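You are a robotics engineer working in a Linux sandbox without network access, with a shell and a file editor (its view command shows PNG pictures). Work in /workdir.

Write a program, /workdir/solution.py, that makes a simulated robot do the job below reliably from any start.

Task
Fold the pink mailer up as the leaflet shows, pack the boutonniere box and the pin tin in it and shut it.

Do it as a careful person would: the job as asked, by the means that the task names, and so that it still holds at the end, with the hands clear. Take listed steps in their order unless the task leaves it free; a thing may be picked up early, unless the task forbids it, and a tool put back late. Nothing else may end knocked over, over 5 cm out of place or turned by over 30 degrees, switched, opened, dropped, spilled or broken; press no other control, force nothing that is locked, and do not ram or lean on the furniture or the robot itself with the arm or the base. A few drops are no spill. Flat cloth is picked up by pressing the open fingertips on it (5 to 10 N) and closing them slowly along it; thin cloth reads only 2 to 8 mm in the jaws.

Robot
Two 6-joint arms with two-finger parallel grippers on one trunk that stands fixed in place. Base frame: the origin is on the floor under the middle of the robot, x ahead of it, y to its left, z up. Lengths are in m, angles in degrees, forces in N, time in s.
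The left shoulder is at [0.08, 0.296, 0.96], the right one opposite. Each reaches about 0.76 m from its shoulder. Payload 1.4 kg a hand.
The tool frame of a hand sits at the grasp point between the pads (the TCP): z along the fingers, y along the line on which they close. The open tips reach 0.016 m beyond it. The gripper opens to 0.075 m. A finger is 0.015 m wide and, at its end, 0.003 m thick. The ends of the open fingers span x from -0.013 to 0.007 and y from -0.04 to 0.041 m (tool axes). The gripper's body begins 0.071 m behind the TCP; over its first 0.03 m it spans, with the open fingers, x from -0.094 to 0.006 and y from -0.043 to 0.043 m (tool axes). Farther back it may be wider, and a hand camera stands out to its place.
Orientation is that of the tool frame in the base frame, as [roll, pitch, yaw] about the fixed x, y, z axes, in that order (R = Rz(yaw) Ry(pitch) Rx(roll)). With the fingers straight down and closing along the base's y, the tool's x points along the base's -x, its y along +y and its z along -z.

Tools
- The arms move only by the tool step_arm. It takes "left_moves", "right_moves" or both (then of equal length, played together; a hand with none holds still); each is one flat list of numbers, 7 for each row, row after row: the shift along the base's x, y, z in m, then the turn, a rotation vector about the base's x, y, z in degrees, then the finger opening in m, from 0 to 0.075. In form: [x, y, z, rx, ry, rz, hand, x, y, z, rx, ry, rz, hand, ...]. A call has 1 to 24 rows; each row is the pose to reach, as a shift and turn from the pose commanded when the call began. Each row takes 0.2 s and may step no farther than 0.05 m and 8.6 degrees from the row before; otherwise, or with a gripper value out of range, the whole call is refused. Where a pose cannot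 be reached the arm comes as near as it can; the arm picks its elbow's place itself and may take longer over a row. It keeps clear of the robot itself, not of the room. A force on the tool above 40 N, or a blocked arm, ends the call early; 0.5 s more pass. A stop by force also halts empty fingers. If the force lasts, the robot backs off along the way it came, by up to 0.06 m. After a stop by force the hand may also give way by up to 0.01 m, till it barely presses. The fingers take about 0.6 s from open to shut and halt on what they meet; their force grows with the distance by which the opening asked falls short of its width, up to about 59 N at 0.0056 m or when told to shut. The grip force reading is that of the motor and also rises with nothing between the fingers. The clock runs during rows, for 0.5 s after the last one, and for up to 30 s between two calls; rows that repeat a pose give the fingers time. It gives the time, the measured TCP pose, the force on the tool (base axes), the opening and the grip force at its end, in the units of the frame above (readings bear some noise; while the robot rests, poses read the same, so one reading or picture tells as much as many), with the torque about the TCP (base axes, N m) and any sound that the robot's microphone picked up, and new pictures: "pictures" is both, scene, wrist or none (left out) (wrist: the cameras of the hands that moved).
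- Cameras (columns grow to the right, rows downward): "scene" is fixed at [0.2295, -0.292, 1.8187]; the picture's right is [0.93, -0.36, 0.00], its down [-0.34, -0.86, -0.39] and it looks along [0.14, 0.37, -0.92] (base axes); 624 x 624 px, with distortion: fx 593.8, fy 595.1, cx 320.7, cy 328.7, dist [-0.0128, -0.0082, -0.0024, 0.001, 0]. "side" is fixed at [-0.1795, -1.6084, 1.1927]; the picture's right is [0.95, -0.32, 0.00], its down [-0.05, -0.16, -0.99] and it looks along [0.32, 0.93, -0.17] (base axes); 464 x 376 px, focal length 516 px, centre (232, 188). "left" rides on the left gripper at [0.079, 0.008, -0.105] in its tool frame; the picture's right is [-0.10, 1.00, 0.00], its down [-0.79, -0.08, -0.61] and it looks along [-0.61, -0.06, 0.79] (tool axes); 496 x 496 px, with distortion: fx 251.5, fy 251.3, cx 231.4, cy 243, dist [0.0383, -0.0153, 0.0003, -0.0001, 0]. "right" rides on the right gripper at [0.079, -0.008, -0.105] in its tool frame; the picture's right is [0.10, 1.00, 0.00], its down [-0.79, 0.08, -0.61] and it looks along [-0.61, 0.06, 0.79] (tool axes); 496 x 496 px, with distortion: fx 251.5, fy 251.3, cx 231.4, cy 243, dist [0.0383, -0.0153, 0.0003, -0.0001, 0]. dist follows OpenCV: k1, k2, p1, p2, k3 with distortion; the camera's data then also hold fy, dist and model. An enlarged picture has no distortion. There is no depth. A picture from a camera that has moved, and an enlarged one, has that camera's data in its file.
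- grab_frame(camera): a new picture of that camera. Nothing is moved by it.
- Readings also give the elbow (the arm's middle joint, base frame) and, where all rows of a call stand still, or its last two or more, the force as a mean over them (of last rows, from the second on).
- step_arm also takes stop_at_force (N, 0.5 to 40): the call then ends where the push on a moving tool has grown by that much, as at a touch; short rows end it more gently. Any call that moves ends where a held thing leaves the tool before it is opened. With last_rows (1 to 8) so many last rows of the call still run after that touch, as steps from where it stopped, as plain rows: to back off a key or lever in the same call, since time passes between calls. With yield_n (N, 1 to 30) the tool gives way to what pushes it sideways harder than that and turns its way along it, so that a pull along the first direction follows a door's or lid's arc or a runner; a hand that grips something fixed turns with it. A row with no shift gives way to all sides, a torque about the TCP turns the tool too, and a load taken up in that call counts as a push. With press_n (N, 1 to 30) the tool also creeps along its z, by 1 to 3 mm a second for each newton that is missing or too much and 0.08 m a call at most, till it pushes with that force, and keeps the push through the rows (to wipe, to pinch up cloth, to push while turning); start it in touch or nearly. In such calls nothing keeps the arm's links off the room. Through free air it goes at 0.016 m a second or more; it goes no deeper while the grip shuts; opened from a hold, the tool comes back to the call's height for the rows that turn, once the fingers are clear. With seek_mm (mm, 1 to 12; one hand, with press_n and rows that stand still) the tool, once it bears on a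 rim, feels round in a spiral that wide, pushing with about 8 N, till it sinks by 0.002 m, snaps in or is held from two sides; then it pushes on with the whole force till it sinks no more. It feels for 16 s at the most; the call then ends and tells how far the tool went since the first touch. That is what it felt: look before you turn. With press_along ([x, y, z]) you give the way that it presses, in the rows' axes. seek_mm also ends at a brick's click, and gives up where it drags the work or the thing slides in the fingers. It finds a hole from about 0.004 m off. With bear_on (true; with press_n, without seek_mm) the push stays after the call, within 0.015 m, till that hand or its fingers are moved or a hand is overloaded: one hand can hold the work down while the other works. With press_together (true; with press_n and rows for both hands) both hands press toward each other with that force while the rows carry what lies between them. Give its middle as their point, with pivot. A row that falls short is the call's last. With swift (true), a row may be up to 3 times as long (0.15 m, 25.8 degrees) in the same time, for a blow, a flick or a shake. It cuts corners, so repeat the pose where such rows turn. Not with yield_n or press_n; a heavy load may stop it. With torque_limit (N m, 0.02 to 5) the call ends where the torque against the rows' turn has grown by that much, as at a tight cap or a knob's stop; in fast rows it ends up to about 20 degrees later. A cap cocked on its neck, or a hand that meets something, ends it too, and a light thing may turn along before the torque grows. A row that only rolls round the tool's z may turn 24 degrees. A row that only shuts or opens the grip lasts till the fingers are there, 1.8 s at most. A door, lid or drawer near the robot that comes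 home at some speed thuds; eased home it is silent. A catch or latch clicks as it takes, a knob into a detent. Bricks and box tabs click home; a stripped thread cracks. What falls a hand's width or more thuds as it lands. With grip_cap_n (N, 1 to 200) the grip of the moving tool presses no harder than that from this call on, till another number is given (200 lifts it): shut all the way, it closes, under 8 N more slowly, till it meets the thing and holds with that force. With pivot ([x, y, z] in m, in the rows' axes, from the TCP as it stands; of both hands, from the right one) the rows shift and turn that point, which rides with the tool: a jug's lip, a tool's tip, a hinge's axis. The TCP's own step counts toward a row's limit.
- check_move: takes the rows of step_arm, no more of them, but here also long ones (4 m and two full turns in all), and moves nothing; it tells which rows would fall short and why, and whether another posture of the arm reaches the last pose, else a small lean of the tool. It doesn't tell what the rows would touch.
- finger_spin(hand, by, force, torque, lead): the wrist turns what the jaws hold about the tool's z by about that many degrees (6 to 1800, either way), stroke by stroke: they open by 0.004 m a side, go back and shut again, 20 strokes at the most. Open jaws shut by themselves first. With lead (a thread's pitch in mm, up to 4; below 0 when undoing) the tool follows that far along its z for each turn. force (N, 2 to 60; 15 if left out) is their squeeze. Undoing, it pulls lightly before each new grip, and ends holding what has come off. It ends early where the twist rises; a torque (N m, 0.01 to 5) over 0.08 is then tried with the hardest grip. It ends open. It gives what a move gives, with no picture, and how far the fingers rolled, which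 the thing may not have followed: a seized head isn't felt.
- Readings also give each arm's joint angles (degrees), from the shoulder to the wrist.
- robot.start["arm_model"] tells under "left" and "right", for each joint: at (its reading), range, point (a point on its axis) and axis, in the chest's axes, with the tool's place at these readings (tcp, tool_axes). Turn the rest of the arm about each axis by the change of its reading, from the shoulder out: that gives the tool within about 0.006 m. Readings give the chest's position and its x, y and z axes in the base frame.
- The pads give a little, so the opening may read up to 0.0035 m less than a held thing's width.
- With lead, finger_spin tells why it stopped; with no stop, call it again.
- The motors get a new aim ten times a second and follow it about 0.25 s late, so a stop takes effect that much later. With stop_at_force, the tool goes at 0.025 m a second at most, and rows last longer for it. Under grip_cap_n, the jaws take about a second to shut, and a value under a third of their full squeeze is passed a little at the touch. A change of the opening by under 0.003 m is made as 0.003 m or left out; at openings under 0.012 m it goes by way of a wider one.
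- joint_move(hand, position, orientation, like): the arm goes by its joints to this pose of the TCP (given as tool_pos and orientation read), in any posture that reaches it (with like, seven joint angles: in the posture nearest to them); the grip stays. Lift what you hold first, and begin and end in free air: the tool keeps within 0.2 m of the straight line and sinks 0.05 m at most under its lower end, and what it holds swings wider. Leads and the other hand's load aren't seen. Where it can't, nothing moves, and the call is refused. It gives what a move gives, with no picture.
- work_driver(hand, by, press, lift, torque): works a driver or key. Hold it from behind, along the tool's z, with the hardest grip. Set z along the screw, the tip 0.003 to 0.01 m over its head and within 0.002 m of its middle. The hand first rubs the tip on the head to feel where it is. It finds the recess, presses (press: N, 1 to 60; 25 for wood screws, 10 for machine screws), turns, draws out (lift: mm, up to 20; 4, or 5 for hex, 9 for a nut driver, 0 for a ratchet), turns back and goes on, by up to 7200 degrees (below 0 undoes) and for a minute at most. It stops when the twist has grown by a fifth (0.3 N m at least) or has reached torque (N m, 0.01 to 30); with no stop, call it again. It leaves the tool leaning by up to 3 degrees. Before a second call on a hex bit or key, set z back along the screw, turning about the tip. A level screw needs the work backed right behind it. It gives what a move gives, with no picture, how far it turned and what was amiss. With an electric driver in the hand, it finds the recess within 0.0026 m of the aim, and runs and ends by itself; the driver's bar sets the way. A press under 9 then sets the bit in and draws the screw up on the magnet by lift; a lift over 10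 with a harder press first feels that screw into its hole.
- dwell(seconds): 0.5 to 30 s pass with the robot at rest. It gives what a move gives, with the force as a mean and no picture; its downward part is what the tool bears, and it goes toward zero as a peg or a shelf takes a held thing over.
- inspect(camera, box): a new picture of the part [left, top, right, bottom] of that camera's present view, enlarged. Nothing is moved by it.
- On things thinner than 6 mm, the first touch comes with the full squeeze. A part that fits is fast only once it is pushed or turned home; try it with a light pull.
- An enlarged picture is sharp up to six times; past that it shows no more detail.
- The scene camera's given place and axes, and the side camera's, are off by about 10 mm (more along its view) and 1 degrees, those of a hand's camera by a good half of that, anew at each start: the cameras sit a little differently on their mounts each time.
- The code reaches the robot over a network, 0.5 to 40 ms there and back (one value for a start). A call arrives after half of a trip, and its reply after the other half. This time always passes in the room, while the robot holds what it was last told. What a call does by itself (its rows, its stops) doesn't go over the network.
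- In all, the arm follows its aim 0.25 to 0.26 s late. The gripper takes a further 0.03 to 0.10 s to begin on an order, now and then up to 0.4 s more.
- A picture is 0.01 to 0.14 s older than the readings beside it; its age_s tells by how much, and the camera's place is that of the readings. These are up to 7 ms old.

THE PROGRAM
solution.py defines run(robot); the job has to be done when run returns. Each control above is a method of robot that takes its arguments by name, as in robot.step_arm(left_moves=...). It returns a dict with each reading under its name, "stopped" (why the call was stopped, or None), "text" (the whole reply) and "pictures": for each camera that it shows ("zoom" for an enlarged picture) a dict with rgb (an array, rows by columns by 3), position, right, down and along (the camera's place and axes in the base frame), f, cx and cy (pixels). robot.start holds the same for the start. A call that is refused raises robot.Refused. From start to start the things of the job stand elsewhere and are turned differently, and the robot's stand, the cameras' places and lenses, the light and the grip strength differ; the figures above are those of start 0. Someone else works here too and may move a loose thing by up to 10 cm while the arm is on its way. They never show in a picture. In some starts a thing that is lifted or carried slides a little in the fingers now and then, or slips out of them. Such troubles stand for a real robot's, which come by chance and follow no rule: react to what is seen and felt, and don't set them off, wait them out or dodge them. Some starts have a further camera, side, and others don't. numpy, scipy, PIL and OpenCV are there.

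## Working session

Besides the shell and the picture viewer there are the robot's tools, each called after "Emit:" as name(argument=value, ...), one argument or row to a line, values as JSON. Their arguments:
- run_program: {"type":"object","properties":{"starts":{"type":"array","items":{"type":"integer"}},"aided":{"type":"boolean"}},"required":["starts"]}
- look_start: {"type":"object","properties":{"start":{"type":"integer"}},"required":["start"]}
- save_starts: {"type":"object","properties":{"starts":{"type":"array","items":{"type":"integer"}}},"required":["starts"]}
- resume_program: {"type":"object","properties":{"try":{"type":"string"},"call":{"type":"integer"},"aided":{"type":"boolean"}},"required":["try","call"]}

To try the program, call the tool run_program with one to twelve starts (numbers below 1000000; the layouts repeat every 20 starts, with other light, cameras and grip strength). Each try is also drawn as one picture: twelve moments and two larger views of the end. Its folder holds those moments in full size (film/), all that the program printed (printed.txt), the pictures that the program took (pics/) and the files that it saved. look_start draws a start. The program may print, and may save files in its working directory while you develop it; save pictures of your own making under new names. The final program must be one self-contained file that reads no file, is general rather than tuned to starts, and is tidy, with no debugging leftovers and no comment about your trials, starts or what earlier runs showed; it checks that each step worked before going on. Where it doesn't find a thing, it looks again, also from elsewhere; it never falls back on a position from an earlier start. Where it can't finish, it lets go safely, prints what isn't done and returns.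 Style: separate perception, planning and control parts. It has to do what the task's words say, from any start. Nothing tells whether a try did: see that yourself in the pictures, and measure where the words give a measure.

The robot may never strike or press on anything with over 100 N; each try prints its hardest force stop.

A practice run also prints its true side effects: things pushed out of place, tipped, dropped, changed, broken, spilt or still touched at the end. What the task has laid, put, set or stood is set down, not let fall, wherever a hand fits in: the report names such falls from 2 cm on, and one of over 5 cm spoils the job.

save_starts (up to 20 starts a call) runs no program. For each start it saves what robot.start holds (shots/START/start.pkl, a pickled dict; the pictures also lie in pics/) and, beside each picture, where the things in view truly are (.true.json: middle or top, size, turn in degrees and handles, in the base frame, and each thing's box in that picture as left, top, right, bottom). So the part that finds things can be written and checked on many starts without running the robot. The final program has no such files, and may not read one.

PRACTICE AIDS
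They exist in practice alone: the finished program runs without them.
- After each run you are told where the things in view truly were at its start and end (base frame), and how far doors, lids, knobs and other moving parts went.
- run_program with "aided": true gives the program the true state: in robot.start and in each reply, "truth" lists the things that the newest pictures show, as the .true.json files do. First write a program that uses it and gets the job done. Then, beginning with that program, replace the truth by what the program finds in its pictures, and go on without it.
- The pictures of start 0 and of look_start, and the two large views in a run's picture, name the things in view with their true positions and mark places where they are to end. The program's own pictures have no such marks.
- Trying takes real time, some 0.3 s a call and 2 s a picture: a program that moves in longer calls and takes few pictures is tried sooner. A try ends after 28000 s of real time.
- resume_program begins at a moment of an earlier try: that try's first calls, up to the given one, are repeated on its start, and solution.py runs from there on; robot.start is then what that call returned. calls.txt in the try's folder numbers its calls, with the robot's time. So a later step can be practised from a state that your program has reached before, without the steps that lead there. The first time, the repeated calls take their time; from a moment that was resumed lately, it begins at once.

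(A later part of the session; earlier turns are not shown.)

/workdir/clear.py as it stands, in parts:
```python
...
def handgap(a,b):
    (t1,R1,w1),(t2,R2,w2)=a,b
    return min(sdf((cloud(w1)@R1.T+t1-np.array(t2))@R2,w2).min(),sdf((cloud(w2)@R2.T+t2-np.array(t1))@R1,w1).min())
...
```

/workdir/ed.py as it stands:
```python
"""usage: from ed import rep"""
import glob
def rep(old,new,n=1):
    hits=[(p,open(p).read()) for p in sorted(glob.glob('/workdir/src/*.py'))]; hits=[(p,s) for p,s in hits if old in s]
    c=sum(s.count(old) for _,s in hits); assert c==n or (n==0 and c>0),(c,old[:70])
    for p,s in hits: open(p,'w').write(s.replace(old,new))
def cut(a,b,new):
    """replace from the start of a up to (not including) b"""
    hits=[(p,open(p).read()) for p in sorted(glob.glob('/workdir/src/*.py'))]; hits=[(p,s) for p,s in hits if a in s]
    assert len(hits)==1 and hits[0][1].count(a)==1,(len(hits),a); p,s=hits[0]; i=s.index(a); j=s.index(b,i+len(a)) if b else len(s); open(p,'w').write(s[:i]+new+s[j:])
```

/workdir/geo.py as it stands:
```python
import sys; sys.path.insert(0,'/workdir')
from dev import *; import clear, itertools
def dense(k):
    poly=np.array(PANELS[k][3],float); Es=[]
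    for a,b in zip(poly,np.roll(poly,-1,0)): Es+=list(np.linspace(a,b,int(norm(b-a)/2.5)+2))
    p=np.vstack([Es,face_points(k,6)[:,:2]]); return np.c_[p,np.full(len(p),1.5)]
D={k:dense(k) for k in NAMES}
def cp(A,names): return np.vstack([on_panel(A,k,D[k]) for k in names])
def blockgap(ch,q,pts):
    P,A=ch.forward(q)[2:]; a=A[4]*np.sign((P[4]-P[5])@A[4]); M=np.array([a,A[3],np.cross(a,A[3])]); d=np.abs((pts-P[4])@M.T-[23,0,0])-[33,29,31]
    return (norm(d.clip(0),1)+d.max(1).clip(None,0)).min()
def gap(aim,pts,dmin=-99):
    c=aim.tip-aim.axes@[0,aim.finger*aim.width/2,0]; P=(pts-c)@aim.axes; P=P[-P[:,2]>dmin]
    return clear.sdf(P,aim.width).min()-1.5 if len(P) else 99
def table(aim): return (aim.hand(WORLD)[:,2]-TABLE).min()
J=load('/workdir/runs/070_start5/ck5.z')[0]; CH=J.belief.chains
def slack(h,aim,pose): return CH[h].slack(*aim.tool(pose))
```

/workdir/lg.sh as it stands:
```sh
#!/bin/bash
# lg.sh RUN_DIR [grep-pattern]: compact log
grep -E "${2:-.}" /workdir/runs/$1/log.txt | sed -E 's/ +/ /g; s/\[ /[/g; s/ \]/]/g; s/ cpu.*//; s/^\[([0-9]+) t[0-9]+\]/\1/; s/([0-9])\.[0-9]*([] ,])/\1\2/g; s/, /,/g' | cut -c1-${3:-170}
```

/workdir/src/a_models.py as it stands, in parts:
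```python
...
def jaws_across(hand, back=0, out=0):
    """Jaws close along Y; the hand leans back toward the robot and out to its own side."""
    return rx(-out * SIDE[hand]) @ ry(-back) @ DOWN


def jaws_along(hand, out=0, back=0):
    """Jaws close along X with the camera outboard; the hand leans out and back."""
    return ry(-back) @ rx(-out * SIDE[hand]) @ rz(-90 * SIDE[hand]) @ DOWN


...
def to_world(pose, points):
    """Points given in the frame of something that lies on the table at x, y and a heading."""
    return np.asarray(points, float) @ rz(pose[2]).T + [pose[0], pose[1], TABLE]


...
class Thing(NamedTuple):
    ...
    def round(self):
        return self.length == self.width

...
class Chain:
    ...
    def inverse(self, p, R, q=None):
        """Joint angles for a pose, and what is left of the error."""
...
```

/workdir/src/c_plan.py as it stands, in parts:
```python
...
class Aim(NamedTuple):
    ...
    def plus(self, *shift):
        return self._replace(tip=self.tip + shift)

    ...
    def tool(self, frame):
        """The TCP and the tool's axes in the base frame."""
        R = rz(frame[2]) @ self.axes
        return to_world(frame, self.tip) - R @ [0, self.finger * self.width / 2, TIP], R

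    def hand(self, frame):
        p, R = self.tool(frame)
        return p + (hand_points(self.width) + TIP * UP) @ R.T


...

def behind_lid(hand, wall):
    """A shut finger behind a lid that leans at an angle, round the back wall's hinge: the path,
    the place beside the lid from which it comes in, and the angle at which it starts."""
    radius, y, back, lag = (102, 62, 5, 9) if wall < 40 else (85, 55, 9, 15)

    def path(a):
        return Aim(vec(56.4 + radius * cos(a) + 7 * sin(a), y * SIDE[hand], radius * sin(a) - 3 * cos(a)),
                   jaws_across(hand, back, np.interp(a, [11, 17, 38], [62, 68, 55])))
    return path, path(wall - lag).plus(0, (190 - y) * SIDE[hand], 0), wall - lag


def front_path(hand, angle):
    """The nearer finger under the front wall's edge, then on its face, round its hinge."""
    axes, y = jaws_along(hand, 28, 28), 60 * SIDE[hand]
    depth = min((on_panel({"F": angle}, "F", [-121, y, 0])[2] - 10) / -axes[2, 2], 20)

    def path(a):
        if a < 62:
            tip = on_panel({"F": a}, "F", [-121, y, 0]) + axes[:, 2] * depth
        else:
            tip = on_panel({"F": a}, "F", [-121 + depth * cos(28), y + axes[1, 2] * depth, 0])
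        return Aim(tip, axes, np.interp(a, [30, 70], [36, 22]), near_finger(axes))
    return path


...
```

```bash
cd /workdir && cat > t_hold2.py <<'E'
from geo import *
ch=CH[RIGHT]; pose=vec(422,-8,0)
lids=[to_world(pose,cp({'B':B,'L':L,'rBE':-15},['B','L','K','rW','rBE'])[::3]) for B,L in ((88,0),(93,0),(97,3))]
Fs=[to_world(pose,cp({'F':a,'rFE':e},['F','rFE'])[::2]) for a in (110,130,150) for e in (-20,0)]
Fs=np.vstack(Fs)
fp=front_path(LEFT,20); work=[(to_world(pose,fp(a).tip),fp(a).axes,fp(a).width) for a in (120,150)]
res=[]
for x,y,out,back,yaw in [(23,-38,30,10,0)]+list(itertools.product((24,30,36,42),(-38,-50,-62),(20,30,40,50),(14,18,22,26),(-15,0,15,30))):
    aim=Aim(vec(x,y,5),rz(yaw)@jaws_along(RIGHT,out,back)); p,R=aim.tool(pose); tip=p+R[:,2]*16
    f=clear.sdf((Fs-tip)@R,0).min()
    if f<0 and res: continue
    q,e=ch.inverse(p,R)
    l=[min(blockgap(ch,q,P),clear.sdf((P-tip)@R,0).min()) for P in lids]
    if l[1]<-2 and res: continue
    h=min(clear.handgap((tip,R,0),w) for w in work)
    res.append((round(min(f+2,l[1]+2,h-20),1),x,y,out,back,yaw,'F',round(f),'lid',np.round(l),'hand',round(h),'slack',round(ch.slack(p,R))))
print(res[0])
for yy in (-38,-50,-62):
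  for r in sorted([r for r in res if r[2]==yy],key=lambda r:-r[0])[:7]: print(*r)
E
time python3 t_hold2.py; for n in 4 5 6 14; do ./lg.sh 070_start$n 'front_wall' 200 | head -8; done
```

```text
(np.float64(-24.9), 23, -38, 30, 10, 0, 'F', 5, 'lid', array([-16., -27., -18.]), 'hand', 0, 'slack', 119)
-24.9 23 -38 30 10 0 F 5 lid [-16. -27. -18.] hand 0 slack 119
-3.7 24 -50 40 14 0 F 1 lid [ 1.  0. -2.] hand 16 slack 112
3.7 24 -62 50 22 15 F 4 lid [ 2.  2. -5.] hand 44 slack 61
3.1 30 -62 50 26 15 F 3 lid [ 4.  1. -5.] hand 44 slack 60
2.5 24 -62 50 26 15 F 0 lid [2. 5. 0.] hand 45 slack 61
1.3 30 -62 50 14 0 F 1 lid [ 5. -1. -8.] hand 34 slack 91
1.2 30 -62 40 26 15 F 1 lid [ 7.  1. -5.] hand 21 slack 69
0.5 36 -62 40 14 -15 F 1 lid [  9.  -2. -10.] hand 23 slack 109
0.3 24 -62 40 22 15 F 2 lid [ 8.  2. -5.] hand 20 slack 70
363 look front_wall>holding>approach r [93] [422 -8 0] d[0 6 0] F=19 B=92 lBE=-22(0?!) lI=26 lW=33 rBE=-22 rI=23
375 touch front_wall>holding r [23 -38 6] tip [23 -37 6] F [-1,-1,7]
380 look front_wall>act>approach l [14] [20,29] [61,82] [93,79] [94,85] [424 12 3] d[0 6 1] F=18 B=83 lBE=-22(0?!) lI=26 lW=33 rBE=-22 rI=24
380 BACK OFF ('left',) front_wall the mailer has moved
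384 look front_wall sl [96,93] [424 11 3] d[0 5 1] F=19 B=84 lBE=-22 lI=26 lW=33 rBE=-22 rI=24
387 look front_wall>act>approach l [79] [423 11 3] d[-0 5 1] F=19 B=83 lBE=-22 lI=26 lW=33 rBE=-22 rI=24
407 follow front_wall>act l aim [-11 53 29] tip [-10 51 31] lead [6 -1 0] F [-9,5,16]
413 look front_wall sl [89,86] [427 12 1] d[0 6 1] F=81 B=84 lFE=-15(0?!) lBE=-22 lI=26 lW=33 rFE=-15 rBE=-22 rI=24
348 look front_wall>bring_out>drag s [82] [422 -7 0] d[8 11 1] F=22 B=94(85!) L=-2(13?!) K=6(0?) lBE=-11(-7?) lI=22 lW=32(26) rBE=-15(-7!) rT=0(4) rI=39(34)
349 jaws front_wall>bring_out>drag r 8 200 -> 8 
354 look front_wall>bring_out>drag slr [81,68,62] [422 -6 0] d[8 11 0] F=22 B=93(85?!) L=-0(13?!) K=6(0?) lBE=-12(-7) lI=22 lW=30(26) rBE=-13(-7!) rI=28(26)
357 look front_wall>holding>approach r [63] [423 -6 0] d[9 11 0] F=22 B=92(85!) L=-0(12!) K=6(0) lBE=-11(-7?) lI=22 lW=30(26) rBE=-13(-7!) rI=28(26)
367 touch front_wall>holding r [23 -38 6] tip [21 -38 6] F [-0,-0,6]
372 look front_wall>act>approach l [7] [17,16] [84,76] [90,81] [93,85] [426 27 3] d[7 11 0] F=22 B=83(80) L=7(12) K=6(0?) lBE=-9(-7?) lI=22 lW=29(26?) rBE=-12(-7) rI=28(25)
372 BACK OFF ('left',) front_wall the mailer has moved
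376 look front_wall sl [95,86] [427 27 4] d[7 11 0] F=22 B=81 L=10(12) K=3(0?) lBE=-8 lI=22 lW=26 rBE=-12(-7) rI=27(25)
355 look front_wall>holding>approach r [71] [422 -8 0] d[-3 5 0] F=22 B=94 lBE=-29(0?!) lI=22 lW=32 rBE=-19(-29!) rI=26
363 touch front_wall>holding r [23 -38 6] tip [21 -39 5] F [-3,-3,7]
368 look front_wall>act>approach l [8] [30,15] [92,72] [91,71] [92,93] [427 29 7] d[-4 6 0] F=22 B=94 lBE=-29(0?!) lI=22 lW=33 rBE=-28 rI=26(25)
368 BACK OFF ('left',) front_wall the mailer has moved
372 look front_wall sl [94,93] [427 28 7] d[-4 5 0] F=22 B=94 lBE=-30(0?!) lI=22 lW=32 rBE=-28 rI=26(25)
375 look front_wall>act>approach l [88] [427 28 7] d[-4 5 0] F=22 B=94 lBE=-30(0?!) lI=22 lW=32 rBE=-28 rI=26(25)
395 follow front_wall>act l aim [-15 51 27] tip [-12 49 30] lead [8 -6 2] F [-14,5,22]
401 look front_wall sl [93,88] [434 28 3] d[-4 6 0] F=76 B=94 lFE=-14 lBE=-30(0?!) lI=21 lW=32 rFE=-24 rBE=-29 rI=26(24)
348 look front_wall>holding>approach r [82] [421 27 1] d[0 -2 -1] F=21 B=91 lBE=-20(0?!) lI=23 lW=30 rBE=-20 rI=26
368 jaws front_wall>bring_out>drag r 8 200 -> 8 
374 look front_wall>bring_out>drag slr [23,22,51] [86,77,69] [88,76,69] [85,77,69] [94,91,89] [416 17 5] d[0 -2 -1] F=20 B=83(90?!) lBE=-20 lI=23 lW=30 rBE=-20 rI=20
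384 look front_wall>bring_out>drag s [99] [424 24 0] d[0 -3 -1] F=20 B=83 lBE=-20 lI=23 lW=31 rBE=-20 rT=-0(4) rI=39(34)
385 jaws front_wall>bring_out>drag r 8 200 -> 8 
390 look front_wall>bring_out>drag slr [99,93,92] [424 25 0] d[0 -3 -1] F=21 B=83 lBE=-20 lI=22 lW=30 rBE=-20 rI=27(25)
393 look front_wall>holding>approach r [84] [424 25 0] d[0 -3 -1] F=21 B=83 lBE=-20 lI=22 lW=30 rBE=-20 rI=27(25)
405 touch front_wall>holding r [23 -38 6] tip [23 -38 6] F [-3,-2,8]
real	0m2.929s
user	0m2.322s
sys	0m0.235s
```

```bash
cd /workdir && cat > t_hold2.py <<'E'
from geo import *
ch=CH[RIGHT]; pose=vec(422,-8,0)
lids=[to_world(pose,cp({'B':B,'L':L,'rBE':-15},['B','L','K','rW','rBE'])[::3]) for B,L in ((88,0),(93,0),(97,3))]
Fs=np.vstack([to_world(pose,cp({'F':a,'rFE':e},['F','rFE'])[::2]) for a in (110,130,148) for e in (-20,-5)]+[to_world(pose,cp({'rI':28},['rI'])[::2])])
def works(y):
    fp=front_path(LEFT,20); return [(to_world(pose,fp(a).tip+[0,y-60,0]),fp(a).axes,fp(a).width) for a in (148,)]
res=[]
for x,y,out,back,yaw,roll in [(23,-38,30,10,0,0)]+list(itertools.product((18,26,34,42),(-50,-62,-74),(20,30,40,50),(10,18,26,34),(0,),(-30,-15,0,15,30,45))):
    aim=Aim(vec(x,y,5),jaws_along(RIGHT,out,back)@rz(roll)); p,R=aim.tool(pose); tip=p+R[:,2]*16
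    t=(aim.hand(pose)[12:,2]-TABLE).min()
    if t<6 and res: continue
    f=clear.sdf((Fs-tip)@R,0).min()
    if f<0 and res: continue
    q,e=ch.inverse(p,R)
    l=[min(blockgap(ch,q,P),clear.sdf((P-tip)@R,0).min()) for P in lids]
    if l[1]<-12 and res: continue
    h=min(clear.handgap((tip,R,0),w) for w in works(50))
    res.append((round(min(f+2,l[1]+2,h-15),1),x,y,out,back,roll,'F',round(f),'lid',np.round(l),'hand',round(h),'tab',round(t),'slack',round(ch.slack(p,R))))
print(res[0])
for yy in (-50,-62,-74):
  for r in sorted([r for r in res if r[2]==yy],key=lambda r:-r[0])[:7]: print(*r)
E
time python3 t_hold2.py
```

```text
(np.float64(-24.9), 23, -38, 30, 10, 0, 'F', 5, 'lid', array([-16., -27., -18.]), 'hand', -10, 'tab', 15, 'slack', 119)
-3.1 34 -50 40 10 -30 F 2 lid [ 1. -4. -7.] hand 12 tab 12 slack 53
-4.2 42 -50 40 18 -15 F 0 lid [  0.  -6. -11.] hand 14 tab 11 slack 80
-5.8 42 -50 40 10 -30 F 7 lid [-3. -8. -9.] hand 12 tab 12 slack 52
-6.4 34 -50 40 10 -15 F 3 lid [ -2.  -8. -10.] hand 12 tab 12 slack 82
-8.8 42 -50 40 10 -15 F 3 lid [ -9. -11. -11.] hand 12 tab 12 slack 81
-9.1 42 -50 50 10 -30 F 1 lid [ -6. -11. -12.] hand 20 tab 9 slack 50
-9.8 26 -50 30 10 30 F 8 lid [-17. -12. -21.] hand 38 tab 15 slack 131
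1.1 34 -62 50 10 -30 F 1 lid [ 4. -1. -6.] hand 28 tab 9 slack 46
-0.6 34 -62 40 10 -30 F 4 lid [ 2. -2. -7.] hand 14 tab 12 slack 49
-1.5 26 -62 40 10 -15 F 1 lid [ 5. -1. -8.] hand 13 tab 12 slack 80
-1.6 18 -62 40 10 -15 F 0 lid [ 9.  6. -0.] hand 13 tab 12 slack 81
-3.4 42 -62 40 18 -15 F 1 lid [ -0.  -5. -10.] hand 15 tab 11 slack 77
-4.5 42 -62 50 10 -30 F 4 lid [ -2.  -7. -10.] hand 26 tab 9 slack 45
-5.1 26 -62 30 18 0 F 0 lid [  4.  -7. -17.] hand 10 tab 14 slack 112
3.7 18 -74 40 10 0 F 2 lid [13.  6. -1.] hand 20 tab 12 slack 106
1.1 18 -74 40 10 -15 F 1 lid [16.  9.  2.] hand 16 tab 12 slack 77
1.1 26 -74 40 10 -15 F 8 lid [ 9.  2. -5.] hand 16 tab 12 slack 76
1.0 26 -74 40 18 0 F 2 lid [16.  8.  1.] hand 16 tab 11 slack 105
0.5 34 -74 40 18 0 F 2 lid [ 8.  1. -6.] hand 15 tab 11 slack 104
0.4 34 -74 40 18 -15 F 2 lid [11.  4. -2.] hand 15 tab 11 slack 74
-0.1 26 -74 30 10 0 F 10 lid [-8. -2. -9.] hand 19 tab 15 slack 109
real	0m2.838s
user	0m2.612s
sys	0m0.107s
```

```bash
cd /workdir && cat > p2.py <<'E'
from ed import *
cut('def behind_lid(hand, wall):','def front_path','''def behind_lid(hand, wall):
    """A shut finger behind a lid that leans at an angle, round the back wall's hinge: the path,
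    the place beside the lid from which it comes in, and the angle at which it starts. Under a
    steep lid the hand is rolled, so that its body passes below the raised wing."""
    s = SIDE[hand]
    radius, y, back, lag, roll = (102, 64, 5, 9, 0) if wall < 40 else (85, 64, 5, 30, -36)
    start = max(wall - lag, min(wall - 9, 20))

    def path(a):
        axes = jaws_across(hand, np.interp(a, [55, 90], [back, 9]), np.interp(a, [11, 17, 38], [62, 68, 55]))
        return Aim(vec(56.4 + radius * cos(a) + 7 * sin(a), y * s, radius * sin(a) - 3 * cos(a)),
                   axes @ rz(np.interp(a, [50, 90], [roll * s, 0])))
    return path, path(start).plus(0, (175 - y) * s, 0), start


''')
E
python3 p2.py; cat > t_bl2.py <<'E'
from geo import *
def card(B,h,Ws=(18,30,42)): return np.vstack([cp({'B':B,h+'W':w},[h+'W']) for w in Ws]+[cp({'B':B,h+'I':27},['L','B',h+'BE',h+'I'])])
for hand in SIDE:
  h=hand[0]; s=SIDE[hand]
  for wall in (16,20,25,32,39,41,48,55,62,75,83):
    path,bes,st=behind_lid(hand,wall); C=card(wall,h); x=370 if wall<40 else 422
    print(h,wall,'entry',[round(gap(path(st).plus(0,dy*s,0),C)) for dy in (111,80,60,40,20,0)],'tab',round(table(bes)),'rise',[round(gap(path(a),C,14)) for a in np.linspace(st,wall,4)],'push',[round(gap(path(a),card(a,h),14)) for a in (wall+15,75,90,120,150)],'slack',[round(slack(hand,A,vec(x,0,0))) for A in (bes,path(st),path(wall),path(90),path(108 if wall<40 else 151))])
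E
python3 t_bl2.py
```

```text
l 16 entry [54, 34, 17, 8, -8, -13] tab 7 rise [-13, -13, -13, -13] push [-13, -10, -3, -1, 1] slack [35, 58, 48, 77, 78]
l 20 entry [54, 35, 23, 8, -8, -13] tab 15 rise [-13, -12, -13, -13] push [-13, -10, -3, -1, 1] slack [37, 58, 50, 77, 78]
l 25 entry [54, 35, 24, 12, -3, -11] tab 18 rise [-11, -12, -13, -13] push [-12, -10, -3, -1, 1] slack [35, 48, 56, 77, 78]
l 32 entry [54, 34, 23, 9, -5, -12] tab 34 rise [-12, -13, -13, -13] push [-13, -10, -3, -1, 1] slack [42, 53, 64, 77, 78]
l 39 entry [53, 34, 22, 6, -7, -12] tab 46 rise [-12, -13, -13, -13] push [-13, -10, -3, -1, 1] slack [50, 62, 72, 77, 78]
l 41 entry [54, 39, 33, 28, 15, 5] tab -21 rise [5, -7, -12, -13] push [-12, -9, -3, -1, 1] slack [4, 34, 46, 76, 78]
l 48 entry [57, 44, 39, 34, 28, 17] tab -21 rise [17, 2, -14, -13] push [-13, -9, -3, -1, 1] slack [4, 34, 54, 76, 78]
l 55 entry [58, 46, 41, 36, 30, 18] tab -8 rise [18, 9, -5, -12] push [-12, -9, -3, -1, 1] slack [10, 37, 60, 76, 78]
l 62 entry [59, 46, 41, 37, 32, 16] tab 10 rise [16, 15, 2, -13] push [-8, -9, -3, -1, 1] slack [18, 40, 70, 76, 78]
l 75 entry [59, 46, 42, 39, 24, 9] tab 33 rise [9, 19, 9, -9] push [-3, -9, -3, -1, 1] slack [32, 50, 73, 76, 78]
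l 83 entry [59, 46, 42, 40, 26, 12] tab 44 rise [12, 21, 10, -5] push [-2, -9, -3, -1, 1] slack [39, 58, 75, 76, 78]
r 16 entry [54, 34, 17, 8, -8, -13] tab 7 rise [-13, -13, -13, -13] push [-13, -11, -3, -1, 1] slack [36, 58, 48, 77, 78]
r 20 entry [54, 35, 23, 8, -8, -13] tab 15 rise [-13, -12, -13, -13] push [-13, -11, -3, -1, 1] slack [37, 58, 50, 77, 78]
r 25 entry [54, 35, 24, 12, -3, -11] tab 18 rise [-11, -12, -13, -13] push [-12, -11, -3, -1, 1] slack [35, 48, 56, 77, 78]
r 32 entry [54, 34, 23, 9, -5, -11] tab 34 rise [-11, -12, -13, -13] push [-13, -11, -3, -1, 1] slack [42, 53, 64, 77, 78]
r 39 entry [53, 34, 22, 6, -7, -12] tab 46 rise [-12, -13, -13, -13] push [-13, -11, -3, -1, 1] slack [50, 62, 72, 77, 78]
r 41 entry [54, 39, 33, 28, 15, 5] tab -21 rise [5, -7, -11, -13] push [-12, -9, -3, -1, 1] slack [4, 34, 46, 76, 78]
r 48 entry [57, 44, 39, 34, 28, 17] tab -21 rise [17, 2, -14, -13] push [-13, -9, -3, -1, 1] slack [4, 34, 54, 76, 78]
r 55 entry [58, 46, 41, 36, 30, 18] tab -8 rise [18, 9, -5, -12] push [-12, -9, -3, -1, 1] slack [10, 37, 60, 76, 78]
r 62 entry [59, 46, 41, 37, 32, 16] tab 10 rise [16, 15, 2, -13] push [-8, -9, -3, -1, 1] slack [18, 40, 70, 76, 78]
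r 75 entry [59, 46, 42, 39, 24, 9] tab 33 rise [9, 19, 9, -9] push [-3, -9, -3, -1, 1] slack [32, 50, 73, 76, 78]
r 83 entry [59, 46, 42, 40, 26, 12] tab 44 rise [12, 21, 10, -5] push [-2, -9, -3, -1, 1] slack [39, 58, 75, 76, 78]
```

```bash
cd /workdir && cat > p2.py <<'E'
from ed import *
cut('def behind_lid(hand, wall):','def front_path','''def behind_lid(hand, wall):
    """A shut finger behind a lid that leans at an angle, round the back wall's hinge: the path,
    the place beside the lid from which it comes in, and the angle at which it starts. Under a
    steep lid the hand is rolled, so that its body passes below the raised wing."""
    s = SIDE[hand]
    if wall < 40:
        radius, start, roll, leans = 102, wall - 9, 0, [62, 68, 55]
    else:
        radius, start, roll, leans = 85, max(wall - 30, 25), -36, [55, 55, 55]

    def path(a):
        axes = jaws_across(hand, np.interp(a, [55, 90], [5, 9]), np.interp(a, [11, 17, 38], leans))
        return Aim(vec(56.4 + radius * cos(a) + 7 * sin(a), 64 * s, radius * sin(a) - 3 * cos(a)),
                   axes @ rz(np.interp(a, [50, 90], [roll * s, 0])))
    return path, path(start).plus(0, 111 * s, 0), start


''')
E
python3 p2.py; sed -i 's/for hand in SIDE:/for hand in [LEFT]:/; s/(16,20,25,32,39,41,48,55,62,75,83)/(41,45,48,55,62,75,83)/' t_bl2.py; python3 t_bl2.py; for n in 0 4 5 6 8 14 7 17; do ./lg.sh 070_start$n 'look lift_lid ' 200 | tail -1; done
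```

```text
l 41 entry [52, 36, 28, 13, 0, -12] tab 8 rise [-12, -13, -13, -13] push [-12, -9, -3, -1, 1] slack [16, 34, 46, 76, 78]
l 45 entry [53, 39, 32, 18, 3, -6] tab 8 rise [-6, -12, -12, -12] push [-13, -9, -3, -1, 1] slack [16, 34, 50, 76, 78]
l 48 entry [55, 41, 35, 22, 10, 1] tab 8 rise [1, -7, -13, -13] push [-13, -9, -3, -1, 1] slack [16, 34, 54, 76, 78]
l 55 entry [58, 46, 40, 35, 26, 18] tab 8 rise [18, 7, -5, -12] push [-12, -9, -3, -1, 1] slack [16, 34, 60, 76, 78]
l 62 entry [59, 46, 41, 37, 28, 13] tab 18 rise [13, 15, 2, -13] push [-8, -9, -3, -1, 1] slack [21, 39, 70, 76, 78]
l 75 entry [59, 46, 42, 39, 24, 9] tab 33 rise [9, 19, 9, -9] push [-3, -9, -3, -1, 1] slack [32, 50, 73, 76, 78]
l 83 entry [59, 46, 42, 40, 26, 12] tab 44 rise [12, 21, 10, -5] push [-2, -9, -3, -1, 1] slack [39, 58, 75, 76, 78]
173 look lift_lid sr [97,95] [369 -7 1] d[-8 8 1] B=59 rW=28
185 look lift_lid sl [100,87] [360 -8 -0] d[1 4 1] B=59 lW=33
197 look lift_lid sl [7,5] [13,6] [99,93] [99,93] [99,94] [284 -24 11] d[10 9 0] B=43 lW=31 rI=25
223 look lift_lid sl [99,79] [373 -8 -1] d[-4 5 0] B=60 lW=33 rI=26
217 look lift_lid sl [95,92] [302 -16 -1] d[-1 4 0] B=60 lI=26 lW=26
198 look lift_lid sl [100,97] [372 26 -3] d[1 -2 -1] B=61 lW=33(30?) rI=25
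155 look lift_lid sl [99,88] [328 26 -4] d[5 1 0] B=60 lW=29
193 look lift_lid sl [97,91] [292 -14 -2] d[-4 2 1] B=59 lW=30
```

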